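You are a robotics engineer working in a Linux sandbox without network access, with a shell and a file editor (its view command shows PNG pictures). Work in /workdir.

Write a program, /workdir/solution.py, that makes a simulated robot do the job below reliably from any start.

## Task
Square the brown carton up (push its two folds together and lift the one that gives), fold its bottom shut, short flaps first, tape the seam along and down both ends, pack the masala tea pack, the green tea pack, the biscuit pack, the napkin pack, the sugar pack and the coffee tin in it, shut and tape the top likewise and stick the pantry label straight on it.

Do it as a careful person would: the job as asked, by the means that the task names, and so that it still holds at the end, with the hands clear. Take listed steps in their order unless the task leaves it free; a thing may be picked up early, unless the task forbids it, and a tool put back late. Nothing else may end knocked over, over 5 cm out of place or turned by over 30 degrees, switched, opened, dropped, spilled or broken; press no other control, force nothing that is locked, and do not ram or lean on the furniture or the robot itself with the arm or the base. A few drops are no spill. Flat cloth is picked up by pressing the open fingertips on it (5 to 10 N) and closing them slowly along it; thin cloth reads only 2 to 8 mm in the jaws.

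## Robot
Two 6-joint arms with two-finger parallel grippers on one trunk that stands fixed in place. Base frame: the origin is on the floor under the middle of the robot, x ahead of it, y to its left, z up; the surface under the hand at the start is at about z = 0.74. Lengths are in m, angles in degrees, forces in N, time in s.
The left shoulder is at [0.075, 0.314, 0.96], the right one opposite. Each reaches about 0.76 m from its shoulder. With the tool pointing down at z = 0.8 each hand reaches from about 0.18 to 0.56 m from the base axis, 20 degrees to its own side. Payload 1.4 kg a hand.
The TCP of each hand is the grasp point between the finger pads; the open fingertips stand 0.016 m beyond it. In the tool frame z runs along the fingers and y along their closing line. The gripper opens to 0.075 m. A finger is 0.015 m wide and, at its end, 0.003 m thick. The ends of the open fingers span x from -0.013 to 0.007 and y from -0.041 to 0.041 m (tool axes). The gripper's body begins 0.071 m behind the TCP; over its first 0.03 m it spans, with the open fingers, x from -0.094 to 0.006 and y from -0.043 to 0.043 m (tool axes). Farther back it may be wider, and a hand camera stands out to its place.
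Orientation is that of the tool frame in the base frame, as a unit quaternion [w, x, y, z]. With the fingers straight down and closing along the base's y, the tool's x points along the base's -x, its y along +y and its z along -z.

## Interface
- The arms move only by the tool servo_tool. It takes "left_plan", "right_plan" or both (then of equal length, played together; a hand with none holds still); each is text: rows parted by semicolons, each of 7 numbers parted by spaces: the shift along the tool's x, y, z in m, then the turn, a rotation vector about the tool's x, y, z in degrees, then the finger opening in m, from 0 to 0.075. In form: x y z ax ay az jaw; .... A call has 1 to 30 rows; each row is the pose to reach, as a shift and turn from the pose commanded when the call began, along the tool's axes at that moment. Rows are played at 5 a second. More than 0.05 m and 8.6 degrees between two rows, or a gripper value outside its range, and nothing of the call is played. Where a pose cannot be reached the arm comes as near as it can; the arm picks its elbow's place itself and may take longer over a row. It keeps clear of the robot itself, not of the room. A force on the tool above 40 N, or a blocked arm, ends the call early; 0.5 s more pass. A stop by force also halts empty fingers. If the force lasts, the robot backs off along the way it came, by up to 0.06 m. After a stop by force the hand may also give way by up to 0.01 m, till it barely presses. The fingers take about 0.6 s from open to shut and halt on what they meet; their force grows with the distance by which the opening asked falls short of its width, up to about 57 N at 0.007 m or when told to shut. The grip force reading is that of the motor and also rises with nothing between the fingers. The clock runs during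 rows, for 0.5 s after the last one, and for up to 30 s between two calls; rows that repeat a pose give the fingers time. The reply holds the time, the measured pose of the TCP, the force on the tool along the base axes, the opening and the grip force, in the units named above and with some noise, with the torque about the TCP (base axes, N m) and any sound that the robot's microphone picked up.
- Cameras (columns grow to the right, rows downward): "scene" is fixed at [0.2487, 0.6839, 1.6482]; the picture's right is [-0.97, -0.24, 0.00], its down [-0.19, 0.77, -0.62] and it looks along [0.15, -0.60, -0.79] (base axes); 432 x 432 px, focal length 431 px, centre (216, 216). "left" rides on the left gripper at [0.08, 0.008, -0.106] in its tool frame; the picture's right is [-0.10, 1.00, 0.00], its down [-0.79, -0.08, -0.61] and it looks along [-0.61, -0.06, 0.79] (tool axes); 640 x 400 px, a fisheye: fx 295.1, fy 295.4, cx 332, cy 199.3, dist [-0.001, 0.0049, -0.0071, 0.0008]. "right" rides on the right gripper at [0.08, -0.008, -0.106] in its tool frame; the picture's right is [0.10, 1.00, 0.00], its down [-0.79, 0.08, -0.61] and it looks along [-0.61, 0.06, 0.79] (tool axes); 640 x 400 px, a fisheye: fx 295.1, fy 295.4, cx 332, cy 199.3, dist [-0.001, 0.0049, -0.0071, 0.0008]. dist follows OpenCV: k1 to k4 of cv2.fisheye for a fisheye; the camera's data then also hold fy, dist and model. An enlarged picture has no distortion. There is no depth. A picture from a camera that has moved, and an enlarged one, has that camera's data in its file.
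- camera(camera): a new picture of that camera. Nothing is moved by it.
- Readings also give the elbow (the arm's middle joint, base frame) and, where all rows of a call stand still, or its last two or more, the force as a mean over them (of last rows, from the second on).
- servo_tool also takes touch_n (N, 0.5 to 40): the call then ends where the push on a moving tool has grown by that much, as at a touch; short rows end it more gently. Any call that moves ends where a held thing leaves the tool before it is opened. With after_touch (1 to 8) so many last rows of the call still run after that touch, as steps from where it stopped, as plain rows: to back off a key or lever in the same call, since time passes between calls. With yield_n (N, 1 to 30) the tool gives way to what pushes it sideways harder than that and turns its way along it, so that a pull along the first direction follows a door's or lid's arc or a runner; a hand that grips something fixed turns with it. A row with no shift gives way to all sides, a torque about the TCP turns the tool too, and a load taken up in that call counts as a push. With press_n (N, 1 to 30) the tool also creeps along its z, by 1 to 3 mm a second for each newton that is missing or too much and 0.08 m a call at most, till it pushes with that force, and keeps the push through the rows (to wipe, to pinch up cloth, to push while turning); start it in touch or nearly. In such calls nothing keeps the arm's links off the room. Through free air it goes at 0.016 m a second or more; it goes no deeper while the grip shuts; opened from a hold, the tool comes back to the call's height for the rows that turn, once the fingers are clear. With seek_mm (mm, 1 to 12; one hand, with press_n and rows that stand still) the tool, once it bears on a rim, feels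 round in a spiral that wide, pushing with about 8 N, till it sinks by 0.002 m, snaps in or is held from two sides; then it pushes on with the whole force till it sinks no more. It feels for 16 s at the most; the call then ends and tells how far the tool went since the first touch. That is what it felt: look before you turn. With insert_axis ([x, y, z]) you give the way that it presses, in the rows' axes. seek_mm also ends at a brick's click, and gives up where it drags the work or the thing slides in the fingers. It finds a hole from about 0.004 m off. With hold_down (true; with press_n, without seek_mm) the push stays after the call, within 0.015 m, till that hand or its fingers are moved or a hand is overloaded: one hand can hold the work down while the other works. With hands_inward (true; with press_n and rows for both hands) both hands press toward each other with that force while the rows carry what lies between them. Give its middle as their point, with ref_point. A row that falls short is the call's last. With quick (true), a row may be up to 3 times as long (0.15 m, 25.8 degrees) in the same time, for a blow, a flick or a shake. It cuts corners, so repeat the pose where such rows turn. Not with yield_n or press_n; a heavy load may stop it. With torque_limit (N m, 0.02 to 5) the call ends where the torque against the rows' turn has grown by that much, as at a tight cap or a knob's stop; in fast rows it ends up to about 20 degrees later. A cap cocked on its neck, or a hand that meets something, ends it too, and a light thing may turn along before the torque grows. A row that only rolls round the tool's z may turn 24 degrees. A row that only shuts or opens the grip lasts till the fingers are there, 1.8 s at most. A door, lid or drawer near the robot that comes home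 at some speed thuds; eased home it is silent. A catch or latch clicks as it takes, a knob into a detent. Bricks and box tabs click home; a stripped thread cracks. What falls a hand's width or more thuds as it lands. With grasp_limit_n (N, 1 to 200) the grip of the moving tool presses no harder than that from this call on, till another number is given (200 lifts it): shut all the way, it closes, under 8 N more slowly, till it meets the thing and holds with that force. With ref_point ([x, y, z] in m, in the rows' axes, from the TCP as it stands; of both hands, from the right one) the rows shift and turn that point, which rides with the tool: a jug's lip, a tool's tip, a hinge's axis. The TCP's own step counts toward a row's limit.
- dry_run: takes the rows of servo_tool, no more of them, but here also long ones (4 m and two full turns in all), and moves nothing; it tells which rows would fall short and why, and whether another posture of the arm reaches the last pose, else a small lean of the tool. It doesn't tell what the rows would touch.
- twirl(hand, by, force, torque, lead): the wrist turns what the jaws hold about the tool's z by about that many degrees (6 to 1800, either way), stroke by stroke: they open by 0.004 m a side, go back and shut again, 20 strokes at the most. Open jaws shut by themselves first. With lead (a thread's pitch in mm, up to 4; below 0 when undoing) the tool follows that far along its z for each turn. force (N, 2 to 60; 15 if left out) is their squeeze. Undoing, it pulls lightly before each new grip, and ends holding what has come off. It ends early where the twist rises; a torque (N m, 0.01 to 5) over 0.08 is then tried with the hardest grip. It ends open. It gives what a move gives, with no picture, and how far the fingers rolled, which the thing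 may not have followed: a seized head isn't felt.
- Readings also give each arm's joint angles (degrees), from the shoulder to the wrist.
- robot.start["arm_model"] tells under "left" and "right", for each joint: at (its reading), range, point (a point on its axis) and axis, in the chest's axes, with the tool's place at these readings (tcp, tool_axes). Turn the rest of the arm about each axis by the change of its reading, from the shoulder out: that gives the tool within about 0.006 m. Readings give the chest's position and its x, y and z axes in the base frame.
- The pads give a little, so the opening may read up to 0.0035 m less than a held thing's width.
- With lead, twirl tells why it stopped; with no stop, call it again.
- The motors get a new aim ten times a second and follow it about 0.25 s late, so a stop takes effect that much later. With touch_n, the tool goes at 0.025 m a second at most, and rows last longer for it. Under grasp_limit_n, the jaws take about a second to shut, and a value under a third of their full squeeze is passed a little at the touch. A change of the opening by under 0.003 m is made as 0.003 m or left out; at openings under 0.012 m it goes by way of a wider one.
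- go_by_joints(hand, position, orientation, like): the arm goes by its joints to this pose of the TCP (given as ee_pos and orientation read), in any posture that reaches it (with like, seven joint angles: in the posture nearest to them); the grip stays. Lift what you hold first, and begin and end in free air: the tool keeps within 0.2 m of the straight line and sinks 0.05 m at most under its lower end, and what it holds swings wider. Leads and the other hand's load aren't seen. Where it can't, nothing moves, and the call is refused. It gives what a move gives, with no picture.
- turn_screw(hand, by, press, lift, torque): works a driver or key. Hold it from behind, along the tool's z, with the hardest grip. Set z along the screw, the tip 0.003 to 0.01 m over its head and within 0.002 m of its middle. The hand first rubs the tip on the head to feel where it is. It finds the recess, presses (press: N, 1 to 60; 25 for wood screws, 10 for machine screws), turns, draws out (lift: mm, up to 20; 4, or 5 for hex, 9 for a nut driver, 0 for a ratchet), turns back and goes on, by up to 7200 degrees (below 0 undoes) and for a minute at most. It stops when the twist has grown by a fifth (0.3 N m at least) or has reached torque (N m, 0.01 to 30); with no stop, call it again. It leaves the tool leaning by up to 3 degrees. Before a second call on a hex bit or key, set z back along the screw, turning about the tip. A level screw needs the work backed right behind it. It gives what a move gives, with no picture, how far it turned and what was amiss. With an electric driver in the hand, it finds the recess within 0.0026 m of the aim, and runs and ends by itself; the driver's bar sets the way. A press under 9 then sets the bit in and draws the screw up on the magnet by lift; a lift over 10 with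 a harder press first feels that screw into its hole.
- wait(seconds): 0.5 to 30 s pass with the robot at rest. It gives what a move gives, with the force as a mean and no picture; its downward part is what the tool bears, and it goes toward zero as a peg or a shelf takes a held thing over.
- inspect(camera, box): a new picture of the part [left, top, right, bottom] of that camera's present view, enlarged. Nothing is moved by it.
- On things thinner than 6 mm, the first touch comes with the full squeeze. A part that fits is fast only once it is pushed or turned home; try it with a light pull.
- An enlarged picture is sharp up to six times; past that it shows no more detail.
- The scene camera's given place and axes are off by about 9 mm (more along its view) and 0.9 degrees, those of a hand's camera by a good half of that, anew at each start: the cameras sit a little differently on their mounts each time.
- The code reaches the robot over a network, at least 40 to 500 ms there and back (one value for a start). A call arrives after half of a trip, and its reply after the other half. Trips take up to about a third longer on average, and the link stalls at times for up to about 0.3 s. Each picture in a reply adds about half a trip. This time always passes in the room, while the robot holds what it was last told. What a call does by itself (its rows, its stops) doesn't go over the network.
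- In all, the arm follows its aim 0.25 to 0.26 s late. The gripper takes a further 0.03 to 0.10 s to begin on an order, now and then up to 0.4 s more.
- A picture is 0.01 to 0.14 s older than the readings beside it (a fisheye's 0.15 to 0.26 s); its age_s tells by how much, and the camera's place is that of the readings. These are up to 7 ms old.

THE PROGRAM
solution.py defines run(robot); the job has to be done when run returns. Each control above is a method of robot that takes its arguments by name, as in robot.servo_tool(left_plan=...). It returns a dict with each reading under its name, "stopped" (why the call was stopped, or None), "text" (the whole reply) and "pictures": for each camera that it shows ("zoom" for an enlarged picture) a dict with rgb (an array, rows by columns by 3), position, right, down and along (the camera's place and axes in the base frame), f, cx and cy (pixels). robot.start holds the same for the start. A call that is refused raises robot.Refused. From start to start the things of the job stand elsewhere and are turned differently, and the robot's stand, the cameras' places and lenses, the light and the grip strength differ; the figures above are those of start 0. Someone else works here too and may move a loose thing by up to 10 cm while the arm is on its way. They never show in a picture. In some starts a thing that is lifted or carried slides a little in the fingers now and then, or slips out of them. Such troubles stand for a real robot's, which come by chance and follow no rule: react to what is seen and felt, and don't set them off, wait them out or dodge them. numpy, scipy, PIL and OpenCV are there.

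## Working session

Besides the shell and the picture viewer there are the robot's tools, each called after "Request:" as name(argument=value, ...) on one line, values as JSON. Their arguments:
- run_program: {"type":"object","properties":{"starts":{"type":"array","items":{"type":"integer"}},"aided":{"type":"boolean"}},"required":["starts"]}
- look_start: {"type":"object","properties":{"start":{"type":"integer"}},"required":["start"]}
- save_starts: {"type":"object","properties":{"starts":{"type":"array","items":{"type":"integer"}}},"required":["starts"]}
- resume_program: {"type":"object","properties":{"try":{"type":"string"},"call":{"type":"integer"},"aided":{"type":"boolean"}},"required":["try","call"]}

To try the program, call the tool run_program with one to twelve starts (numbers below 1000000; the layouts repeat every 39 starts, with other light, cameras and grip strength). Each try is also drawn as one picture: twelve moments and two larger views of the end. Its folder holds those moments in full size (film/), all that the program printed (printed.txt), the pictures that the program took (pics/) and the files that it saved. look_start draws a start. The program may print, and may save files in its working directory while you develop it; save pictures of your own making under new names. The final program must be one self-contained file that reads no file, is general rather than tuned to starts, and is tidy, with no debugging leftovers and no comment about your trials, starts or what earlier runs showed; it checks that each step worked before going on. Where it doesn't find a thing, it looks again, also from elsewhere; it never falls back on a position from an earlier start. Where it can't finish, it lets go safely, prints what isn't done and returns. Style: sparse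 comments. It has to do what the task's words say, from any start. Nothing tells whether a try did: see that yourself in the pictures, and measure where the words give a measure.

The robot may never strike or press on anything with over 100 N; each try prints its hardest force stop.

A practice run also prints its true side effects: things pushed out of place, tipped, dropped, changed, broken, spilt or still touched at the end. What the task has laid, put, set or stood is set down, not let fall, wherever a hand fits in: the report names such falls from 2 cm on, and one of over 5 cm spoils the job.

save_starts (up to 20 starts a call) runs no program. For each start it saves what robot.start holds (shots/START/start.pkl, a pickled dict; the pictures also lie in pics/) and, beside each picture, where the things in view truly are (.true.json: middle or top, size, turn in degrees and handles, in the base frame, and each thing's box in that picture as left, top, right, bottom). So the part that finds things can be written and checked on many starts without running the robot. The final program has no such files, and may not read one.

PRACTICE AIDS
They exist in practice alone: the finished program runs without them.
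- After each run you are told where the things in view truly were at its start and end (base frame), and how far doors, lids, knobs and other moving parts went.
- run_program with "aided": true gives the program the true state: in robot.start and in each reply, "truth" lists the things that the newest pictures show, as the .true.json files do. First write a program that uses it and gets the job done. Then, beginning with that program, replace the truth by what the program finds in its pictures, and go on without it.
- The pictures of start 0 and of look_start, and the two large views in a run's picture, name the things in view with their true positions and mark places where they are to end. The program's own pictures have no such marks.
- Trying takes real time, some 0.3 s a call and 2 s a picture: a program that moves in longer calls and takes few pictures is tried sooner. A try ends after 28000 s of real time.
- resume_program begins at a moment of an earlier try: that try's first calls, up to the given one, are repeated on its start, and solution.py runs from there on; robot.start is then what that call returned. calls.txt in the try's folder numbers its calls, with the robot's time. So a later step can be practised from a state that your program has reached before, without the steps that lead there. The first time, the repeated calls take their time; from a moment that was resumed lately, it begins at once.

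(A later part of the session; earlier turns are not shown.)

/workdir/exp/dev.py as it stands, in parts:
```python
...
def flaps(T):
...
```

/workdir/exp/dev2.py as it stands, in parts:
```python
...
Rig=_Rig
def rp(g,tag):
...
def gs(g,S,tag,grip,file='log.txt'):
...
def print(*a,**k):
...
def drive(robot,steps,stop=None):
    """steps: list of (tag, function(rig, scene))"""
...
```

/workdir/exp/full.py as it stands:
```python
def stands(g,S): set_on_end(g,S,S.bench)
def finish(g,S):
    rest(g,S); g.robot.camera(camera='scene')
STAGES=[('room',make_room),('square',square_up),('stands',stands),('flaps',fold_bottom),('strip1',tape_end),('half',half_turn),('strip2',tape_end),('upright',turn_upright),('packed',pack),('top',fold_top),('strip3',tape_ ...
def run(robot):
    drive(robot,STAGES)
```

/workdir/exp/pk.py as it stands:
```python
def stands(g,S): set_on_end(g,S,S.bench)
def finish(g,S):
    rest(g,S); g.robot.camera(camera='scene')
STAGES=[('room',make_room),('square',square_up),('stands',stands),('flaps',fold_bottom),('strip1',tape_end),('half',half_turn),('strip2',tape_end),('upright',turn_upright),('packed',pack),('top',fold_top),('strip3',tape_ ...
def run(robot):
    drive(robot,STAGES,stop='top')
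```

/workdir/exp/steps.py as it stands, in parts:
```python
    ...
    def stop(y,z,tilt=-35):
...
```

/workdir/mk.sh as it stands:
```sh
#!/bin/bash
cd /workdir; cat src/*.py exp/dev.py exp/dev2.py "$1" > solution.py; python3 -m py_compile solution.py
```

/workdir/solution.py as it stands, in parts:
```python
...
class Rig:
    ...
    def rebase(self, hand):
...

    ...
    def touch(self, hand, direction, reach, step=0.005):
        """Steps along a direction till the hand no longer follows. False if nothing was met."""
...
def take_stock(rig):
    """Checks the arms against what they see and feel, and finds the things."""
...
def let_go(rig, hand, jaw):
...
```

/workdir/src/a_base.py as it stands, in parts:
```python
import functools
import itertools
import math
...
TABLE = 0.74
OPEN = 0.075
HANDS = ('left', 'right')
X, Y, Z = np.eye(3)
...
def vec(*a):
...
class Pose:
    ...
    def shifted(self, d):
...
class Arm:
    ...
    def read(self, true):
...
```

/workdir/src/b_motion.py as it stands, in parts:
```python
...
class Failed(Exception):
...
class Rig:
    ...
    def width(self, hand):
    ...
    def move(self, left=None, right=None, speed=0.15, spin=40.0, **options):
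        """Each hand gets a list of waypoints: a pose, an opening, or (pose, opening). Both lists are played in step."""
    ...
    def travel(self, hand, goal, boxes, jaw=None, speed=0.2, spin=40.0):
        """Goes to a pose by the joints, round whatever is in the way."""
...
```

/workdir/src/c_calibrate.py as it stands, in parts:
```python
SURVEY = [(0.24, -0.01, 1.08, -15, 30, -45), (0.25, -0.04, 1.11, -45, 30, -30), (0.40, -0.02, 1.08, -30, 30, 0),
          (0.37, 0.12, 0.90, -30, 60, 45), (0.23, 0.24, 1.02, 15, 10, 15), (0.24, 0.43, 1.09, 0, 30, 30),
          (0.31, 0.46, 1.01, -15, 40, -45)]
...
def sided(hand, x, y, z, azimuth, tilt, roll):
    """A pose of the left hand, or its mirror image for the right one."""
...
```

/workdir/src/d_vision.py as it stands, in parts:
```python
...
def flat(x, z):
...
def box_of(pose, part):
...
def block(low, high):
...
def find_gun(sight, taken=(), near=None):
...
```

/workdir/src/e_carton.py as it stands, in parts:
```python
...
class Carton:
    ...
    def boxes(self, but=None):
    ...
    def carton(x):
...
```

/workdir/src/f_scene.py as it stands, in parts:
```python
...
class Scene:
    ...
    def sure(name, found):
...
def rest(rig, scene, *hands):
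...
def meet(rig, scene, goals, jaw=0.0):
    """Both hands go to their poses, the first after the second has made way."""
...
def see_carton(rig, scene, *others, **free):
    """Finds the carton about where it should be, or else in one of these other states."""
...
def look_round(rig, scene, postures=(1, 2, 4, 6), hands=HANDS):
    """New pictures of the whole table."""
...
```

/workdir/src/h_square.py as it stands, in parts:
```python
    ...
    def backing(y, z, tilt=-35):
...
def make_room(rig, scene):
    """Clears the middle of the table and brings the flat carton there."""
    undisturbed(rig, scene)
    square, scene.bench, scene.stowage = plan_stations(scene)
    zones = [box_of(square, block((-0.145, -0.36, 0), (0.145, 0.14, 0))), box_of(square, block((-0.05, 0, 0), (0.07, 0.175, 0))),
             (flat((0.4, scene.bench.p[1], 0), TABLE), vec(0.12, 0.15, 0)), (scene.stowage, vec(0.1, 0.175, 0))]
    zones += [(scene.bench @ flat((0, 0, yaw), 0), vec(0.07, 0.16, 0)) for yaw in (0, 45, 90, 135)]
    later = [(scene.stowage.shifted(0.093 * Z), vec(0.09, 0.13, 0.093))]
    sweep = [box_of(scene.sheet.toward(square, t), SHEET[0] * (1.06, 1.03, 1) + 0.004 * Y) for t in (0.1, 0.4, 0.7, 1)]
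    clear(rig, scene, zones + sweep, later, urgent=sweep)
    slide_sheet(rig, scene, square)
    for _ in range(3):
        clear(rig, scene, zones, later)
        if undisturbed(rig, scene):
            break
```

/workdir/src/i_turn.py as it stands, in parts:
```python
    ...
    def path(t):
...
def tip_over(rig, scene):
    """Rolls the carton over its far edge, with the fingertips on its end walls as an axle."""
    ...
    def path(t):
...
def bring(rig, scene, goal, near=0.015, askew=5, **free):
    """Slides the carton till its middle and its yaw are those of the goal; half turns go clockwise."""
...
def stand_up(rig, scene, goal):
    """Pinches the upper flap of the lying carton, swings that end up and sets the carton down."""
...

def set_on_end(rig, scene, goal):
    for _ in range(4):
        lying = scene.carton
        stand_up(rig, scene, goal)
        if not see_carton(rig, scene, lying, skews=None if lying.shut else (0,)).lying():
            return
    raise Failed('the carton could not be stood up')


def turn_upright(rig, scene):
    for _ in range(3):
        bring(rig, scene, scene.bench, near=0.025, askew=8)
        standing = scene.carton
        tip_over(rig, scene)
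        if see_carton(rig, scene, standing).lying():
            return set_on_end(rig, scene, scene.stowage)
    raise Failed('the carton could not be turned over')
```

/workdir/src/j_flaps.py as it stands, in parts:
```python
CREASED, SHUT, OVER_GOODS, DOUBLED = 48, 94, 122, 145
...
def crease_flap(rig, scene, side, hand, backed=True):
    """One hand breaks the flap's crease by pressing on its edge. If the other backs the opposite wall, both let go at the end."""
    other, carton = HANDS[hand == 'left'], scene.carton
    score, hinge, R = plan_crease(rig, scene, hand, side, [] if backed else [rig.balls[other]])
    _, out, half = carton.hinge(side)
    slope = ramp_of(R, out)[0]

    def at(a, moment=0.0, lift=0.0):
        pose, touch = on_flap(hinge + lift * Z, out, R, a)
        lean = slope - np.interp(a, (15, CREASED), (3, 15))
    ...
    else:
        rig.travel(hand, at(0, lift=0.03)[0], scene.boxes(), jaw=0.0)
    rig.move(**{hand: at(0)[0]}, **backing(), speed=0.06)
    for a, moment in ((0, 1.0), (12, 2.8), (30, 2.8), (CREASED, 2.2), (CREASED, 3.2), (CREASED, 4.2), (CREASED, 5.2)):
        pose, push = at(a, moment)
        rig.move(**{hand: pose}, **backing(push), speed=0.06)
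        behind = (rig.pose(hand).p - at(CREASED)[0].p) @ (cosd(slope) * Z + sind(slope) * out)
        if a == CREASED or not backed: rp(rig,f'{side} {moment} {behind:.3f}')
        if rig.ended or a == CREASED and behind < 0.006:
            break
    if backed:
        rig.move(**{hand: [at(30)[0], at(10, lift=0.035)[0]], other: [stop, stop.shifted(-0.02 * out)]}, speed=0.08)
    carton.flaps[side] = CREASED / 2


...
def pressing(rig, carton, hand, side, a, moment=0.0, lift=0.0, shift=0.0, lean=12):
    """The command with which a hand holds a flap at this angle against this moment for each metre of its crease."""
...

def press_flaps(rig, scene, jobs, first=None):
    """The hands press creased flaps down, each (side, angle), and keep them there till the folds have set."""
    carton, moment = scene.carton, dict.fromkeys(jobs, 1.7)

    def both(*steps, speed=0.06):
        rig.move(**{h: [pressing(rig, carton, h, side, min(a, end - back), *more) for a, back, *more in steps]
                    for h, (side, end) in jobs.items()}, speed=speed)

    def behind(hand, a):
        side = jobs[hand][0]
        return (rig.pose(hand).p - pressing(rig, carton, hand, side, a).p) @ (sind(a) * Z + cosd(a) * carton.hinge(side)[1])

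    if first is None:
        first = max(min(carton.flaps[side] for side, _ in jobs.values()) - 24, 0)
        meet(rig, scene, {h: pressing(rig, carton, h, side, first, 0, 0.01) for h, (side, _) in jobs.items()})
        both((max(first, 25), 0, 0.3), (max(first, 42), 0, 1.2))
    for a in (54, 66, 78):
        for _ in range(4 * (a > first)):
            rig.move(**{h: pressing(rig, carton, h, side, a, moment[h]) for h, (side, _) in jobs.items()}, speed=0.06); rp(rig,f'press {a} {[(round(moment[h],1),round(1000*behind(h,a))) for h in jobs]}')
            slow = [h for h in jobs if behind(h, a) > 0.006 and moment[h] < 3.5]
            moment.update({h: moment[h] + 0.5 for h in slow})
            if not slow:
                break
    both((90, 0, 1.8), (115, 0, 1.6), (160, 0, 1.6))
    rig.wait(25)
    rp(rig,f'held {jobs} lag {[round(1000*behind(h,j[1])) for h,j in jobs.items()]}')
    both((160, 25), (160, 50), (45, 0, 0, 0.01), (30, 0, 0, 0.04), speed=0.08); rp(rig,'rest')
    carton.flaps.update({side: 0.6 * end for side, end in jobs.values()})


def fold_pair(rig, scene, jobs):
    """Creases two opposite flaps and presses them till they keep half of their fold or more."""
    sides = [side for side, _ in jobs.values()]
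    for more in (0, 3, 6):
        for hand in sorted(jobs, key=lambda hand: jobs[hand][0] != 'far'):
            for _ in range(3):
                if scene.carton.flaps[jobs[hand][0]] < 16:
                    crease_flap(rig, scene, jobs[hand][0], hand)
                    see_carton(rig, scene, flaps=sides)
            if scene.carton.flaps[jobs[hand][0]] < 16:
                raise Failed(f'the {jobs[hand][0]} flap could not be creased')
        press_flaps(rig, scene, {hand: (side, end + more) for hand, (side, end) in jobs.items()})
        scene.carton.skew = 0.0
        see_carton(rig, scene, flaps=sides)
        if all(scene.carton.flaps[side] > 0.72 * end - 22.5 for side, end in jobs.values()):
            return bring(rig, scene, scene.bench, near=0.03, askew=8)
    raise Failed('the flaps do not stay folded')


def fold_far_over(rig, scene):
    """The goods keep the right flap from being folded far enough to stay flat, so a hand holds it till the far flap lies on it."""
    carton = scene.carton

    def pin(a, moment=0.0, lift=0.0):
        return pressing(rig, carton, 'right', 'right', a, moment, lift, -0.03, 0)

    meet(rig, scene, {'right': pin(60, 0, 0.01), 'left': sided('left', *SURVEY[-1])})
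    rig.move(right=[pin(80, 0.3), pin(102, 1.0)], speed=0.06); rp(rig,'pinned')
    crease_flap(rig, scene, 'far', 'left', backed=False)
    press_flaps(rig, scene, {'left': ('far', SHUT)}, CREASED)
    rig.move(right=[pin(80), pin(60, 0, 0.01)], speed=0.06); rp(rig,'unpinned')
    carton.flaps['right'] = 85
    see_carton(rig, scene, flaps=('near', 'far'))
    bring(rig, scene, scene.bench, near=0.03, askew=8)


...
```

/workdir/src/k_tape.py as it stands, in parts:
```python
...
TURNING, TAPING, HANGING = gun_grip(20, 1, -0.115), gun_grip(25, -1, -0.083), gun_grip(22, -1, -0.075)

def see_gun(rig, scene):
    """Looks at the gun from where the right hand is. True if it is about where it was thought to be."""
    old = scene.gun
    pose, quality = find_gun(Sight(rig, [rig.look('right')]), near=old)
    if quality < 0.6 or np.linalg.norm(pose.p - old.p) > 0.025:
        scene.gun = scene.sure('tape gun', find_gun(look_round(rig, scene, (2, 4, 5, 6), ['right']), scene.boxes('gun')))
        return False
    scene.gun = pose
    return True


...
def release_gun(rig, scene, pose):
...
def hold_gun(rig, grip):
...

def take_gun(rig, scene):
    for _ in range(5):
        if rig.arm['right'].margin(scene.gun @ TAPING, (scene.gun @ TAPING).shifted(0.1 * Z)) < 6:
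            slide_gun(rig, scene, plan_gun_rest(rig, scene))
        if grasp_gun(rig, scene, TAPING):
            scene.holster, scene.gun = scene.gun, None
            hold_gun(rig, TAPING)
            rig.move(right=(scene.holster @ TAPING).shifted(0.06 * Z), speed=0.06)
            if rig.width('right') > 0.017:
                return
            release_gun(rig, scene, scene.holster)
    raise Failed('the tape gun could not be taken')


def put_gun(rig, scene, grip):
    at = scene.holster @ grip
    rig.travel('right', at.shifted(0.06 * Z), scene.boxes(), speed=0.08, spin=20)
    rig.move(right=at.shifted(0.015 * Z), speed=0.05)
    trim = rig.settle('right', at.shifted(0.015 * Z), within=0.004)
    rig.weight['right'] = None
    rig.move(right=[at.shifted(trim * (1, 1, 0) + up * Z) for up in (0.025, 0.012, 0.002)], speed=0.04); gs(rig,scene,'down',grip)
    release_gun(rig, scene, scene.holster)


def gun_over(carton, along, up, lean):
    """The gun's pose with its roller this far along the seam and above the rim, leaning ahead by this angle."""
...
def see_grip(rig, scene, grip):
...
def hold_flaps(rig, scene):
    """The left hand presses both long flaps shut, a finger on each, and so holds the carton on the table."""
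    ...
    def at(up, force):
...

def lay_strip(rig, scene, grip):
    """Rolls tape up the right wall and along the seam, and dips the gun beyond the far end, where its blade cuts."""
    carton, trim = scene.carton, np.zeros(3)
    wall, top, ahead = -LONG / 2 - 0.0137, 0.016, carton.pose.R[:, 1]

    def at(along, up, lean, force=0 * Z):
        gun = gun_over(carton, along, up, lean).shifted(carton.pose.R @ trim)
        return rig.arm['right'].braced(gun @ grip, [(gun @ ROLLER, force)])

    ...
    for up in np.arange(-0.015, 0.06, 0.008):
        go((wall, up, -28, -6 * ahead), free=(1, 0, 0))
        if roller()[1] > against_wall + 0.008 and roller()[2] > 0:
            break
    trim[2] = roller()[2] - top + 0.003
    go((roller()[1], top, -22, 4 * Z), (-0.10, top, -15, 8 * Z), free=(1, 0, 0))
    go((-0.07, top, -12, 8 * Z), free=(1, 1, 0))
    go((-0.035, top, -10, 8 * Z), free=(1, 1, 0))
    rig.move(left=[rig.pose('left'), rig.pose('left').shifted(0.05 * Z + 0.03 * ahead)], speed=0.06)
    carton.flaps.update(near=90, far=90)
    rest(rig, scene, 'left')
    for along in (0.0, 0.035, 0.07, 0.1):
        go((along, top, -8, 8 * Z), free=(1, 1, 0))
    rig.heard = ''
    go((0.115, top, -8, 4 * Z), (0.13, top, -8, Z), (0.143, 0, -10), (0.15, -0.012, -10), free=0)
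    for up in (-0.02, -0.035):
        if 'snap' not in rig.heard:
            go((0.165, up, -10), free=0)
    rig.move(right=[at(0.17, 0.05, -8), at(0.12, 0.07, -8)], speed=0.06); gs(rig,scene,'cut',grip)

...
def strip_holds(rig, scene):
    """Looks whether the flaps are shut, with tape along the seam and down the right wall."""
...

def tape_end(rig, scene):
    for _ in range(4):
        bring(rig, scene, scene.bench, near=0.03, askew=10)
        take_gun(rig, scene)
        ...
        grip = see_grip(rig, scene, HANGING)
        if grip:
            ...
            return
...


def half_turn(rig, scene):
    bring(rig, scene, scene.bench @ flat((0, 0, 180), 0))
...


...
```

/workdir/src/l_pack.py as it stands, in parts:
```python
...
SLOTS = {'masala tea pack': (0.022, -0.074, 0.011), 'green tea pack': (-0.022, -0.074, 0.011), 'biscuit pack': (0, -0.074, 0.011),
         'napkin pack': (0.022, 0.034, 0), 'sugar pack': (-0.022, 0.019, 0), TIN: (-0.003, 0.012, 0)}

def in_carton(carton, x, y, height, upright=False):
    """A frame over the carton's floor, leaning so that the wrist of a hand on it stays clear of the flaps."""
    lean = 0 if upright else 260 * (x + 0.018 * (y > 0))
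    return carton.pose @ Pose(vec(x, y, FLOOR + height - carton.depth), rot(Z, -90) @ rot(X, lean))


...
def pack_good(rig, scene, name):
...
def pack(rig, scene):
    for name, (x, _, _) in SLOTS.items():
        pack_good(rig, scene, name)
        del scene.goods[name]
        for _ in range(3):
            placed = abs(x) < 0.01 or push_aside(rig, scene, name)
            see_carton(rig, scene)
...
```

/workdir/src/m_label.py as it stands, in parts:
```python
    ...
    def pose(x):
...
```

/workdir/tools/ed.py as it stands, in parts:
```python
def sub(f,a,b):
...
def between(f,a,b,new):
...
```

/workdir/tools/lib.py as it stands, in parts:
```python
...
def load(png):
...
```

```bash
cd /workdir && python3 - <<'EOF'
import sys; sys.path.insert(0,'tools')
from ed import *
f='src/j_flaps.py'
sub(f,'''by pressing on its edge. If the other backs the opposite wall, both let go at the end."""''','''by pressing on its edge, while the other may back the opposite wall."""''')
sub(f,'''        if rig.ended or a == CREASED and behind < 0.006:
            break
    if backed:
        rig.move(**{hand: [at(30)[0], at(10, lift=0.035)[0]], other: [stop, stop.shifted(-0.02 * out)]}, speed=0.08)
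''','''        if rig.ended or (a == CREASED or not backed) and behind < 0.006:
            break
    rig.move(**{hand: at(30)[0]}, **backing(), speed=0.08)
    rig.move(**{hand: at(10, lift=0.035)[0]}, **backing(away=0.02), speed=0.08)
''')
sub(f,'def press_flaps(rig, scene, jobs, first=None):','def press_flaps(rig, scene, jobs):')
sub(f,'''    if first is None:
        first = max(min(carton.flaps[side] for side, _ in jobs.values()) - 24, 0)
        meet(rig, scene, {h: pressing(rig, carton, h, side, first, 0, 0.01) for h, (side, _) in jobs.items()})
        both((max(first, 25), 0, 0.3), (max(first, 42), 0, 1.2))
''','''    first = max(min(carton.flaps[side] for side, _ in jobs.values()) - 24, 0)
    meet(rig, scene, {h: pressing(rig, carton, h, side, first, 0, 0.01) for h, (side, _) in jobs.items()})
    both((max(first, 25), 0, 0.3), (max(first, 42), 0, 1.2))
''')
between(f,'def fold_far_over',None,'''def trap_right_flap(rig, scene):
    """The goods keep the right flap from being folded far enough to stay flat, so a hand holds it till the far flap leans over it."""
    def pin(a, moment=0.0, lift=0.0):
        return pressing(rig, scene.carton, 'right', 'right', a, moment, lift, -0.03, 0)

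    for _ in range(3):
        bring(rig, scene, scene.bench, near=0.03, askew=8)
        meet(rig, scene, {'right': pin(60, 0, 0.01), 'left': sided('left', *SURVEY[-1])})
        rig.move(right=[pin(80, 0.3), pin(102, 1.0)], speed=0.06); rp(rig,'pinned')
        crease_flap(rig, scene, 'far', 'left', backed=False)
        rig.move(right=[pin(80), pin(60, 0, 0.01)], speed=0.06); rp(rig,'unpinned')
        scene.carton.flaps['right'] = 85
        if see_carton(rig, scene, flaps=('near', 'far')).flaps['far'] > 16:
            return
    raise Failed('the right flap does not stay under the far one')


def fold_bottom_short(rig, scene):
    fold_pair(rig, scene, {'left': ('left', DOUBLED), 'right': ('right', DOUBLED)})


def fold_top_short(rig, scene):
    fold_pair(rig, scene, {'left': ('left', DOUBLED), 'right': ('right', OVER_GOODS)})
    trap_right_flap(rig, scene)


def fold_long(rig, scene):
    fold_pair(rig, scene, {'left': ('near', SHUT), 'right': ('far', SHUT)})
''')
sub(f,'''    for more in (0, 3, 6):
        for hand in sorted''','''    for more in (0, 3, 6):
        if scene.carton.shut or min(scene.carton.flaps['left'], scene.carton.flaps['right']) > 60:
            bring(rig, scene, scene.bench, near=0.03, askew=8)
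        for hand in sorted''')
sub(f,'''            return bring(rig, scene, scene.bench, near=0.03, askew=8)
    raise Failed('the flaps do not stay folded')''','''            return
    raise Failed('the flaps do not stay folded')''')
f='src/k_tape.py'
between(f,'def tape_end','def half_turn','''def tape_once(rig, scene):
    """Takes the gun, lays a strip and puts the gun down again. False if it did not come to that."""
    take_gun(rig, scene)
    grip = None
    try:
        rig.travel('right', gun_over(scene.carton, -0.23, 0.03, -25) @ HANGING, scene.boxes(), speed=0.08, spin=20); gs(rig,scene,'shown',HANGING)
        grip = has_gun(rig) and see_grip(rig, scene, HANGING)
        if not grip:
            return False
        hold_gun(rig, grip)
        if not hold_flaps(rig, scene):
            lift_off(rig, scene)
            return False
        lay_strip(rig, scene, grip)
        return True
    finally:
        put_gun(rig, scene, grip or HANGING)


def tape_end(rig, scene):
    for _ in range(4):
        bring(rig, scene, scene.bench, near=0.03, askew=10)
        if not tape_once(rig, scene):
            see_carton(rig, scene, flaps=('near', 'far'))
        elif strip_holds(rig, scene):
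            return
    raise Failed('the tape does not hold')


''')
sub(f,'''    rig.move(left=[rig.pose('left'), rig.pose('left').shifted(0.05 * Z + 0.03 * ahead)], speed=0.06)
    carton.flaps.update(near=90, far=90)
    rest(rig, scene, 'left')
''','''    carton.flaps.update(near=90, far=90)
    lift_off(rig, scene)
''')
sub(f,'''def lay_strip(rig, scene, grip):''','''def lift_off(rig, scene):
    rig.move(left=[rig.pose('left'), rig.pose('left').shifted(scene.carton.pose.R @ vec(0, 0.03, 0.05))], speed=0.06)
    rest(rig, scene, 'left')


def lay_strip(rig, scene, grip):''')
sub(f,'''def take_gun(rig, scene):''','''def has_gun(rig):
    return rig.width('right') > 0.017


def take_gun(rig, scene):''')
sub(f,"""            if rig.width('right') > 0.017:
                return
""","""            if has_gun(rig):
                return
""")
sub(f,'''    at = scene.holster @ grip
    rig.travel('right', at.shifted(0.06 * Z), scene.boxes(), speed=0.08, spin=20)
''','''    at = scene.holster @ grip
    if has_gun(rig):
        rig.travel('right', at.shifted(0.06 * Z), scene.boxes(), speed=0.08, spin=20)
    if not has_gun(rig):
        release_gun(rig, scene, None)
        return search_gun(rig, scene)
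''')
sub(f,'''def see_gun(rig, scene):''','''def search_gun(rig, scene):
    scene.gun = scene.sure('tape gun', find_gun(look_round(rig, scene, (2, 4, 5, 6), ['right']), scene.boxes('gun')))


def see_gun(rig, scene):''')
sub(f,'''        scene.gun = scene.sure('tape gun', find_gun(look_round(rig, scene, (2, 4, 5, 6), ['right']), scene.boxes('gun')))
        return False''','''        search_gun(rig, scene)
        return False''')
f='src/h_square.py'
sub(f,"(flat((0.4, scene.bench.p[1], 0), TABLE), vec(0.12, 0.15, 0))","box_of(scene.bench, block((-0.07, -0.155, 0), (0.21, 0.155, 0)))")
f='src/l_pack.py'
sub(f,'def in_carton(carton, x, y, height, upright=False):','def in_carton(carton, x, y, height):')
sub(f,'lean = 0 if upright else 260 * (x + 0.018 * (y > 0))','lean = 260 * (x + 0.018 * (y > 0))')
f='src/i_turn.py'
between(f,'def set_on_end',None,'''def set_on_end(rig, scene, goal):
    for _ in range(5):
        lying = scene.carton
        if not lying.lying():
            return
        stand_up(rig, scene, goal)
        see_carton(rig, scene, lying, skews=None if lying.shut else (0,))
    raise Failed('the carton could not be stood up')


def lay_down(rig, scene):
    for _ in range(4):
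        standing = scene.carton
        if standing.lying():
            return
        bring(rig, scene, scene.bench, near=0.02, askew=6)
        standing = scene.carton
        tip_over(rig, scene)
        see_carton(rig, scene, standing)
    raise Failed('the carton could not be turned over')
''')
sub(f,'''        standing = scene.carton
        if standing.lying():
            return
''','''        if scene.carton.lying():
            return
''')
EOF
grep -n "def box_of" -A6 src/*.py; grep -n "def outside" -A10 src/*.py; grep -n "in_carton(.*True" src/*.py tools/*.py exp/pk.py; python3 tools/t_clear.py 2>&1 | cut -c1-220
```

```text
src/d_vision.py:108:def box_of(pose, part):
src/d_vision.py-109-    return pose @ Pose((part.max(0) + part.min(0)) / 2), np.ptp(part, axis=0) / 2
src/d_vision.py-110-
src/d_vision.py-111-
src/d_vision.py-112-def drum(radius, low, high, centre=(0, 0)):
src/d_vision.py-113-    return np.array([(centre[0] + radius * cosd(a), centre[1] + radius * sind(a), z) for a in range(0, 360, 20) for z in (low, high)])
src/d_vision.py-114-
src/d_vision.py:164:def outside(boxes, margin=0.0):
src/d_vision.py-165-    """The cells of the table's map that lie under none of these boxes."""
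src/d_vision.py-166-    taken = np.zeros(TABLETOP.shape[:2], np.uint8)
src/d_vision.py-167-    for pose, half in boxes:
src/d_vision.py-168-        cells = (pose @ (CORNERS * (half + margin)) - TABLETOP[0, 0])[:, 1::-1] / 0.005
src/d_vision.py-169-        cv2.fillConvexPoly(taken, cv2.convexHull(np.round(cells * 8).astype(np.int32)), 1, shift=3)
src/d_vision.py-170-    return taken == 0
src/d_vision.py-171-
src/d_vision.py-172-
src/d_vision.py-173-def search(sight, evidence, shape, places, yaws, z, radius, size=128, step=0.01, doubt=None):
src/d_vision.py-174-    """The best fit of a shape that rests on the table, from any of these places and turns."""
0 0s cof:l0/0 [sheet [0.36 0.02] 0] mas:l0/0 sug:l40/12 
1 0s mas:l0/0 [sheet [0.38 0.03] 0] cof:DRAGl0.15 cof:l-10/0 sug:DRAGr0.22 sug:r20/0 sug:l0/0 
2 0s gre:l0/0 nap:l20/0 [sheet [ 0.36 -0.05] 0] bis:l40/-12 
3 0s [sheet [0.36 0.05] 0] nap:l0/0 cof:l0/0 bis:r0/12 bis:l0/0 
4 0s [sheet [ 0.36 -0.06] 0] nap:l0/0 sug:l-10/12 mas:DRAGr0.21 mas:r0/0 mas:l0/0 
5 0s mas:l0/0 [sheet [0.36 0.01] 0] bis:DRAGl0.10 
6 0s bis:l0/0 mas:l0/0 [sheet [0.36 0.06] 0] 
7 0s mas:l0/0 [sheet [ 0.36 -0.05] 0] 
8 0s bis:l10/0 [sheet [ 0.36 -0.06] 0] cof:l0/0 sug:DRAGl0.12 sug:l0/12 
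9 0s mas:l0/0 nap:l10/0 [sheet [0.34 0.  ] 0] cof:l40/0 
10 0s [sheet [0.36 0.06] 0] mas:l0/0 
11 0s [sheet [ 0.36 -0.02] 0] bis:l10/0 mas:l0/0 
12 0s bis:l0/0 [sheet [0.36 0.03] 0] sug:DRAGl0.12 sug:l20/0 
13 0s [sheet [ 0.37 -0.04] 0] bis:l0/0 sug:l-30/12 cof:l40/-12 
14 0s mas:l0/0 [sheet [ 0.36 -0.06] 0] bis:l0/0 
15 0s [sheet [0.34 0.06] 0] mas:l0/0 bis:l-10/0 
16 0s [sheet [ 0.36 -0.06] 0] nap:l0/0 mas:l0/0 bis:DRAGr0.16 bis:r10/0 bis:l0/0 
17 0s mas:l0/0 [sheet [ 0.36 -0.06] 0] sug:l40/-12 cof:DRAGl0.24 cof:l0/0 
18 0s bis:l0/0 mas:l-20/0 [sheet [0.36 0.01] 0] nap:l0/0 
19 0s bis:l-10/0 [sheet [ 0.36 -0.06] 0] sug:l0/0 nap:l30/0 
20 0s [sheet [ 0.36 -0.06] 0] cof:l-10/0 bis:l0/0 mas:l0/0 
21 0s gre:l20/0 [sheet [ 0.37 -0.06] 0] mas:l20/0 cof:l30/0 sug:DRAGr0.20 sug:r10/0 sug:l0/0 
22 0s [sheet [0.36 0.04] -8] 
23 0s [sheet [0.37 0.03] 0] mas:l0/0 sug:DRAGl0.18 sug:l20/12 
24 0s mas:l20/0 [sheet [0.36 0.03] 0] sug:l0/0 bis:DRAGr0.23 bis:r0/0 bis:l0/0 
25 0s [sheet [0.36 0.01] 0] gre:l0/0 sug:r20/12 sug:l0/0 mas:DRAGl0.07 mas:l20/12 bis:DRAGr0.18 bis:r0/0 bis:l0/0 
26 0s bis:l0/0 mas:l0/0 [sheet [ 0.36 -0.03] 0] cof:l0/0 sug:r30/0 sug:l20/0 
27 0s bis:l0/0 mas:l0/0 [sheet [ 0.36 -0.06] 0] nap:l0/0 
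28 0s cof:l0/0 [sheet [ 0.36 -0.05] 0] 
29 0s mas:l0/0 [sheet [ 0.36 -0.04] 0] nap:l0/0 bis:r0/12 bis:l0/0 
30 0s cof:l0/0 [sheet [0.36 0.  ] 0] gre:l0/0 nap:DRAGl0.10 nap:l20/0 sug:DRAGr0.12 sug:r0/0 sug:l0/0 
31 0s [sheet [ 0.36 -0.05] 0] gre:l0/0 sug:DRAGl0.22 
32 0s [sheet [ 0.36 -0.06] 0] nap:l0/0 gre:l30/-12 sug:l10/0 mas:l0/0 
33 0s [sheet [0.36 0.06] 0] mas:l0/0 bis:l30/12 
34 0s mas:l0/0 cof:l0/0 [sheet [ 0.36 -0.06] 0] bis:l0/0 sug:l0/0 
35 0s [sheet [ 0.36 -0.06] 0] mas:l0/0 bis:DRAGl0.09 bis:l0/12 
36 0s gre:l0/0 mas:l0/0 [sheet [0.38 0.03] 0] bis:DRAGr0.19 bis:r0/0 bis:l0/0 
37 0s [sheet [0.36 0.01] 0] gre:l0/0 sug:r0/12 sug:l0/0 bis:DRAGr0.15 bis:r0/0 bis:l0/0 
38 0s [sheet [ 0.36 -0.03] 0] mas:l0/0 nap:l0/0 cof:l0/0 bis:DRAGr0.12 bis:r0/0 bis:l0/0 
```

```bash
cd /workdir && python3 - <<'EOF'
import sys; sys.path.insert(0,'tools')
from ed import *
sub('src/j_flaps.py',"scene.carton.flaps['right']) > 60:","scene.carton.flaps['right']) > 80:")
sub('src/l_pack.py','''    for name, (x, _, _) in SLOTS.items():
        pack_good(rig, scene, name)
''','''    for name in [name for name in SLOTS if name in scene.goods]:
        pack_good(rig, scene, name)
''')
sub('src/l_pack.py',"placed = abs(x) < 0.01 or","placed = abs(SLOTS[name][0]) < 0.01 or")
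open('src/z_run.py','w').write('''

STEPS = (('make room', make_room),
         ('square the carton up', square_up),
         ('stand it on end', lambda rig, scene: set_on_end(rig, scene, scene.bench)),
         ('fold the short bottom flaps', fold_bottom_short),
         ('fold the long bottom flaps', fold_long),
         ('tape the bottom from one end', tape_end),
         ('turn the carton round', half_turn),
         ('tape the bottom from the other end', tape_end),
         ('lay the carton on its side', lay_down),
         ('stand it on its bottom', lambda rig, scene: set_on_end(rig, scene, scene.stowage)),
         ('pack the goods', pack),
         ('fold the short top flaps', fold_top_short),
         ('fold the long top flaps', fold_long),
         ('tape the top from one end', tape_end),
         ('turn the carton round again', half_turn),
         ('tape the top from the other end', tape_end),
         ('put the tape gun back', return_gun),
         ('stick the label on', stick_label),
         ('take the hands away', rest))


def get_clear(rig, scene):
    """Sets down whatever a hand holds and takes both hands away."""
    for hand in HANDS:
        rig.rebase(hand)
        if rig.load[hand] is not None or rig.width(hand) > rig.jaw[hand] + 0.001:
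            rig.weight[hand] = None
            rig.touch(hand, -Z, 0.3)
            let_go(rig, hand, min(OPEN, rig.width(hand) + 0.02))
        if rig.pose(hand).p[2] < 0.95:
            rig.move(**{hand: rig.pose(hand).shifted(0.08 * Z)}, speed=0.06)
    if scene is not None:
        with contextlib.suppress(Failed):
            rest(rig, scene)


def attempt(rig, scene, name, step):
    """Does a step. After a mishap the hands get clear, the carton is looked at and the step is begun anew."""
    for _ in range(2):
        try:
            return step(rig, scene)
        except (Failed, rig.robot.Refused) as mishap:
            print(f'Trying again to {name}: {mishap}.')
            get_clear(rig, scene)
            if scene.carton is not None:
                see_carton(rig, scene)
    return step(rig, scene)


def run(robot):
    rig, scene, todo = Rig(robot), None, list(STEPS)
    try:
        scene = take_stock(rig)
        while todo:
            attempt(rig, scene, *todo[0])
            todo.pop(0)
    except Exception as mishap:
        print(f'Stopped: {mishap}. Not done: {", ".join(name for name, _ in todo)}.')
        with contextlib.suppress(robot.Refused):
            get_clear(rig, scene)
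    else:
        print('The carton is packed, taped and labelled.')
''')
sub('src/a_base.py','import functools\n','import contextlib\nimport functools\n')
open('exp/full.py','w').write('''TAGS='room square stands bshort flaps strip1 half strip2 side upright packed tshort top strip3 half2 strip4 gun label end'.split()
STAGES=[(t,(lambda g,S,n=n,f=f: attempt(g,S,n,globals().get(f.__name__,f)))) for t,(n,f) in zip(TAGS,STEPS)]
STOP=None
def run(robot):
    drive(robot,STAGES,stop=STOP)
''')
open('mk.sh','w').write('''#!/bin/bash
# mk.sh exp/X.py [stop tag]
cd /workdir; cat src/*.py exp/dev.py exp/dev2.py "$1" > solution.py; [ -n "$2" ] && echo "STOP='$2'" >> solution.py; python3 -m py_compile solution.py
''')
open('mkfinal.py','w').write('''import glob,re
s=''.join(open(f).read() for f in sorted(glob.glob('/workdir/src/*.py')) if 'z_run' not in f)
D=r'(rp|gs|ls|snap|print)\\('
s=re.sub(r'(?m)^ *(if .*: )?'+D+r'.*\\n','',s)
s=re.sub(r'(?m); '+D+r'.*$','',s)
open('/workdir/solution.py','w').write(s+open('/workdir/src/z_run.py').read())
''')
EOF
python3 mkfinal.py; python3 -m pyflakes solution.py 2>&1 | head; grep -nE "\b(rp|gs|ls|snap|print)\(|robot\.T|truth" solution.py; wc solution.py; cat src/*.py | diff - solution.py | grep -c '^<'; ./mk.sh exp/full.py
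```

```text
python3.13: No module named pyflakes
2483:            print(f'Trying again to {name}: {mishap}.')
2498:        print(f'Stopped: {mishap}. Not done: {", ".join(name for name, _ in todo)}.')
2502:        print('The carton is packed, taped and labelled.')
  2502  15892 121249 solution.py
36
```

Request:
resume_program(try="102_start18", call=692, aided=true)

```text
start 18: the program ran to its end; ended at 2306 s after 343 calls; force stops 1, the hardest at 40 N; side effects: none; picture: runs/103_start18/film.png
truly, at the start (base frame, m): brown carton middle [0.341, -0.059, 0.742], turned -81.0 degrees; masala tea pack middle [0.209, 0.14, 0.76], turned 151.0 degrees; brown carton inside top [0.297, -0.065, 0.828], turned -81.0 degrees; green tea pack middle [0.517, 0.365, 0.76], turned 35.0 degrees; biscuit pack middle [0.452, 0.156, 0.755], turned -87.0 degrees; napkin pack middle [0.355, 0.223, 0.753], turned -99.0 degrees; sugar pack middle [0.528, 0.186, 0.757], turned 99.0 degrees; coffee tin middle [0.407, 0.392, 0.76], turned -115.0 degrees; pantry label middle [0.567, -0.218, 0.815], turned -118.0 degrees; brown carton left wall middle [0.335, -0.019, 0.749], turned to 2.0 degrees (shut 90.0, open 0.0); brown carton front bottom flap middle [0.249, -0.073, 0.742], turned to 0.0 degrees (shut 90.0, open 0.0); brown carton left bottom flap middle [0.246, -0.033, 0.749], turned to 0.0 degrees (shut 90.0, open 0.0); brown carton back wall middle [0.367, -0.226, 0.752], turned to 178.0 degrees (shut 90.0, open 0.0); brown carton front top flap middle [0.434, -0.044, 0.742], turned to 0.0 degrees (shut 90.0, open 0.0); brown carton back bottom flap middle [0.274, -0.241, 0.752], turned to 0.0 degrees (shut 90.0, open 0.0); brown carton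 left top flap middle [0.424, -0.005, 0.749], turned to 0.0 degrees (shut 90.0, open 0.0)
truly, at the end (base frame, m): brown carton middle [0.445, -0.027, 0.792], turned -91.0 degrees; pantry label middle [0.321, -0.033, 0.845], turned -4.0 degrees; red tape gun middle [0.355, -0.444, 0.769], turned 3.0 degrees; brown carton right wall middle [0.355, -0.152, 0.792], turned to 90.0 degrees (shut 90.0, open 0.0); brown carton right top flap middle [0.356, -0.109, 0.839], turned to 89.8 degrees (shut 90.0, open 0.0); label feeder middle [0.59, -0.23, 0.777], turned -118.0 degrees; brown carton left wall middle [0.361, 0.102, 0.792], turned to 90.0 degrees (shut 90.0, open 0.0); brown carton left top flap middle [0.36, 0.058, 0.839], turned to 89.8 degrees (shut 90.0, open 0.0)
truly, parts that move: brown carton left wall turns from 90 (shut) to 0 (open) degrees: 2 at the start, 2 to 90.4 on the way, 90 at the end; brown carton front bottom flap turns from 90 (shut) to 0 (open) degrees: 0 at the start, 0 to 90.2 on the way, 90 at the end; brown carton left bottom flap turns from 90 (shut) to 0 (open) degrees: 0 at the start, 0 to 90 on the way, 89.7 at the end; brown carton back wall turns from 90 (shut) to 0 (open) degrees: 178 at the start, 89.6 to 178 on the way, 90 at the end; brown carton front top flap turns from 90 (shut) to 0 (open) degrees: 0 at the start, 0 to 90.3 on the way, 90.1 at the end; brown carton back bottom flap turns from 90 (shut) to 0 (open) degrees: 0 at the start, 0 to 90.1 on the way, 90 at the end; brown carton left top flap turns from 90 (shut) to 0 (open) degrees: 0 at the start, 0 to 121.8 on the way, 89.8 at the end; brown carton right top flap turns from 90 (shut) to 0 (open) degrees: 0 at the start, 0 to 140.9 on the way, 89.8 at the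 end
ok end
```

```bash
cd /workdir && cut -c1-200 runs/103_start18/log.txt | grep -vE "^t[0-9]+ c[0-9]+ see_carton|press " | head -70
```

```text
resume (np.float64(0.00020000000000000573), '102_start18', 'packed')
fold left -5 [0.3441, 0.1207, 0.843] x[-0.02, 1.0, 0.09] z[0.33, 0.09, -0.94] 42
stop 2 [0.3279, -0.149, 0.8338] x[-0.88, 0.44, 0.17] z[0.17, 0.62, -0.77]
  left 2.2 -0.004 l F[-1, 3, 4] w0.0 r F[0, -1, 2] w0.0 M [0.342, -0.004, 0.792] rv [126, -1, 126] th 90 lb=90 rt=45 
fold right -5 [0.3335, -0.1338, 0.843] x[-0.02, -1.0, 0.09] z[0.33, -0.09, -0.94] 43
stop 3 [0.3435, 0.1358, 0.8362] x[-0.5, -0.75, 0.43] z[0.0, -0.5, -0.87]
  right 2.2 -0.001 l F[1, -1, 2] w0.0 r F[-1, -4, 2] w0.0 M [0.342, -0.004, 0.792] rv [127, -2, 127] th 90 lt=44 rb=90 rt=20 
  held {'left': ('left', 145), 'right': ('right', 122)} lag [2, -6] l F[-1, -4, 6] w0.0 r F[0, 2, 3] w0.0 M [0.342, -0.004, 0.791] rv [127, -2, 127] th 90 fb=90 lt=122 rb=90 rt=141 
  rest l F[-1, 0, -1] w0.0 r F[0, 0, -2] w0.0 M [0.342, -0.004, 0.792] rv [127, -2, 127] th 90 lt=73 rb=90 rt=86 
  pinned l F[0, -1, 0] w0.008 r F[0, -1, 2] w0.0 M [0.342, -0.004, 0.792] rv [127, -2, 127] th 90 lt=98 rb=90 rt=86 
fold far -23 [0.4269, 0.0204, 0.843] x[-0.47, 0.29, -0.84] z[0.43, -0.75, -0.5] 42
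  far 1.0 0.057 l F[0, 2, 4] w0.0 r F[0, -1, 2] w0.0 M [0.342, -0.004, 0.792] rv [127, -2, 127] th 90 bt=2 lt=99 rb=90 rt=86 
  far 2.8 0.040 l F[5, -1, 8] w0.0 r F[0, 0, 2] w0.0 M [0.342, -0.004, 0.792] rv [127, -2, 127] th 90 bt=16 lt=99 rb=90 rt=86 
  far 2.8 0.001 l F[3, -2, 6] w0.0 r F[0, 0, 2] w0.0 M [0.342, -0.004, 0.792] rv [127, -2, 127] th 90 bt=44 lt=99 rb=90 rt=86 
  unpinned l F[-1, 1, 0] w0.0 r F[-1, 0, 0] w0.0 M [0.342, -0.004, 0.792] rv [127, -2, 127] th 90 bt=19 lt=84 rb=90 rt=86 
[tshort call 748 t=1604 real 86]
fold near -8 [0.2522, 0.0015, 0.843] x[-0.87, -0.43, 0.25] z[0.0, -0.5, -0.87] 43
stop -11 [0.4347, -0.0149, 0.8358] x[-0.97, -0.24, -0.09] z[0.0, 0.34, -0.94]
  near 2.2 -0.004 l F[-6, 0, 4] w0.0 r F[4, 2, 0] w0.0 M [0.349, 0.004, 0.791] rv [125, -5, 125] th 90 bt=19 ft=44 lt=86 rt=87 
  held {'left': ('near', 94), 'right': ('far', 94)} lag [3, 3] l F[-3, 3, 13] w0.0 r F[-1, -1, 9] w0.0 M [0.352, 0.002, 0.792] rv [123, -8, 123] th 90 bt=90 ft=90 lb=90 lt=90 rt=90 
  rest l F[0, 0, -2] w0.0 r F[-1, 0, -2] w0.0 M [0.352, 0.002, 0.791] rv [123, -9, 123] th 90 bb=90 bt=53 ft=53 lt=88 rt=88 
[top call 776 t=1686 real 141]
t1699 c784 grasp_gun True w 0.022 gun [0.388, -0.417, 0.769] 40 err [-7, 2] -0.1 
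  shown a21 tcp[-76, -25, 1] true[5, -228, 35] C[350, 2, 843] F [1, 0, -4]  
grip [-0.0721, -0.0273, -0.0068] x[0.94, 0.01, 0.35] z[0.35, -0.02, -0.94] 0.85 true [-0.0754, -0.0249, 0.001] x[0.93, 0.0, 0.36] z[0.36, 0.0, -0.93]
STOP c796 ['tape_once', 'lay_strip', 'go'] right hand out of reach, : row 18 (row 18: the arm would meet the robot's body; short by 0.015 m and 3.0 degrees) [[7, -86, 173, 31, 93, 35]]
STOP c797 ['tape_once', 'lay_strip', 'go'] stopped in row 17 (right hand): the force on the tool passed its limit at 40 N (the readings are from after the stop); the commanded pose is now the measured
STOP c798 ['tape_once', 'lay_strip', 'go'] right hand out of reach, : row 2 (row 2: joint 4 at its end (1 is at the shoulder); short by 0.009 m and 0.0 degrees) [[1, 21, 169, -86, 85, 45]]
STOP c800 ['tape_once', 'lay_strip', 'go'] right hand out of reach, : row 9 (row 9: the arm would meet the robot's body; short by 0.007 m and 1.0 degrees) [[57, -86, 170, 34, 138, 72]]
  cut a-7 tcp[-67, -20, -5] true[-74, 137, 51] C[335, 5, 843] F [0, 4, -3]  
  down a8 tcp[-79, -21, -2] true[207, -353, -56] C[348, 0, 843] F [0, -1, 3]  
taped 0.1 0.6
t1850 c848 grasp_gun True w 0.022 gun [0.382, -0.414, 0.769] 41 err [-8, 5] 0.8 
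  shown a22 tcp[-74, -26, 3] true[10, -235, 38] C[355, -19, 843] F [1, -2, -4]  
grip [-0.0699, -0.0277, -0.0127] x[0.92, 0.03, 0.38] z[0.38, 0.01, -0.92] 0.87 true [-0.074, -0.0269, 0.0032] x[0.93, 0.01, 0.37] z[0.37, 0.0, -0.93]
  cut a22 tcp[-73, -21, -4] true[18, 152, 85] C[355, -19, 843] F [0, -1, -6] snap 
  down a22 tcp[-84, -22, -4] true[126, -365, -74] C[355, -19, 843] F [-1, 1, 4]  
taped 1.0 1.0
[strip3 call 894 t=1952 real 390]
tips right -9 [ 25.45279879   0.         -25.45279879] [0.0, 0.0, 0.0] x[-0.71, 0.29, 0.64] z[-0.21, 0.78, -0.59]
tips left -6 [ 25.34183275   0.         -25.34183275] [0.0, 0.0, 0.0] x[-0.71, -0.29, 0.64] z[-0.21, -0.78, -0.59]
[half2 call 935 t=2072 real 465]
t2084 c943 grasp_gun True w 0.022 gun [0.39, -0.405, 0.769] 41 err [-9, 3] 0.1 
  shown a22 tcp[-75, -26, 3] true[16, -231, 35] C[344, -22, 842] F [-1, 1, -2]  
grip [-0.0716, -0.0279, -0.0119] x[0.93, 0.01, 0.37] z[0.37, 0.0, -0.93] 0.84 true [-0.0749, -0.0262, 0.0028] x[0.93, 0.01, 0.37] z[0.37, 0.0, -0.93]
  cut a22 tcp[-74, -21, -4] true[24, 181, 88] C[344, -41, 841] F [3, 6, -1] snap 
  down a21 tcp[-83, -21, -4] true[182, -326, -72] C[344, -41, 841] F [-1, -1, 5]  
taped 1.0 1.0
[strip4 call 988 t=2181 real 556]
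t2188 c994 grasp_gun True w 0.0217 gun [0.377, -0.395, 0.769] 51 err [-11, -3] -0.0 
[gun call 998 t=2195 real 565]
label plan -30 (25, 30, 1) -1
label [0.5587, -0.2244, 0.8148] x[0.87, -0.49, 0.0] z[0.0, 0.0, 1.0] 0.8655365 [0.567, -0.218, 0.815]
  shut ([0.571, -0.22, 0.823], -121.0, 1, [0.076, 0.114, 0.0], [0.815, 0.83], 'inhand', [-18, 16, 57]) l F[0, 0, -1] w0.0749 r F[0, 0, 2] w0.0003 [] 
  peeled ([0.52, -0.198, 0.907], -121.0, 38, [0.076, 0.114, 0.0], [0.874, 0.94], 'inhand', [-20, -9, 58]) l F[0, 0, 0] w0.0749 r F[2, 0, -1] w0.0003 [] 
hanging [0.307, -0.0225, 0.93] x[0.02, 0.78, -0.63] z[0.01, 0.63, 0.78] [0.3087, -0.027, 0.9337] x[0.06, 0.82, -0.57] z[0.01, 0.57, 0.82] 0.52564734
  hang ([0.32, -0.02, 0.928], -3.0, 39, [0.076, 0.114, 0.0], [0.894, 0.963], 'inhand', [-36, -11, 48]) l F[2, 1, 1] w0.0749 r F[-1, 0, 0] w0.0003 [] 
  laid ([0.321, -0.03, 0.858], -3.0, 12, [0.076, 0.114, 0.0], [0.845, 0.872], 'inhand', [-36, 12, 50]) l F[-1, 0, 0] w0.0 r F[-4, -1, 6] w0.0003 [] 
  free ([0.321, -0.032, 0.847], -3.0, 6, [0.076, 0.114, 0.0], [0.845, 0.85], 'inhand', [-10, 42, 125]) l F[1, 1, 8] w0.0 r F[0, 0, 0] w0.0123 [] 
  dabbed ([0.321, -0.033, 0.845], -4.0, 0, [0.076, 0.114, 0.0], [0.845, 0.846], 'inhand', [296, 279, 207]) l F[1, 0, -1] w0.0 r F[0, -1, 0] w0.0749 [] 
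  dabbed ([0.321, -0.033, 0.845], -4.0, 0, [0.076, 0.114, 0.0], [0.845, 0.845], 'inhand', [296, 279, 207]) l F[-2, -1, -2] w0.0539 r F[0, -1, 0] w0.0749 [] 
stuck [0.3074, -0.0411, 0.8448] x[0.02, 1.0, 0.0] z[0.0, 0.0, 1.0] [0.3122, -0.035, 0.8448] x[0.07, 1.0, 0.0] z[0.0, 0.0, 1.0] 0.88595885
  end ([0.321, -0.033, 0.845], -4.0, 0, [0.076, 0.114, 0.0], [0.845, 0.845], 'inhand', [-35, 26, 208]) l F[0, -1, 0] w0.0749 r F[0, 0, 1] w0.0749 [] 
[label call 1032 t=2298 real 640]
[end call 1035 t=2306 real 642]
```

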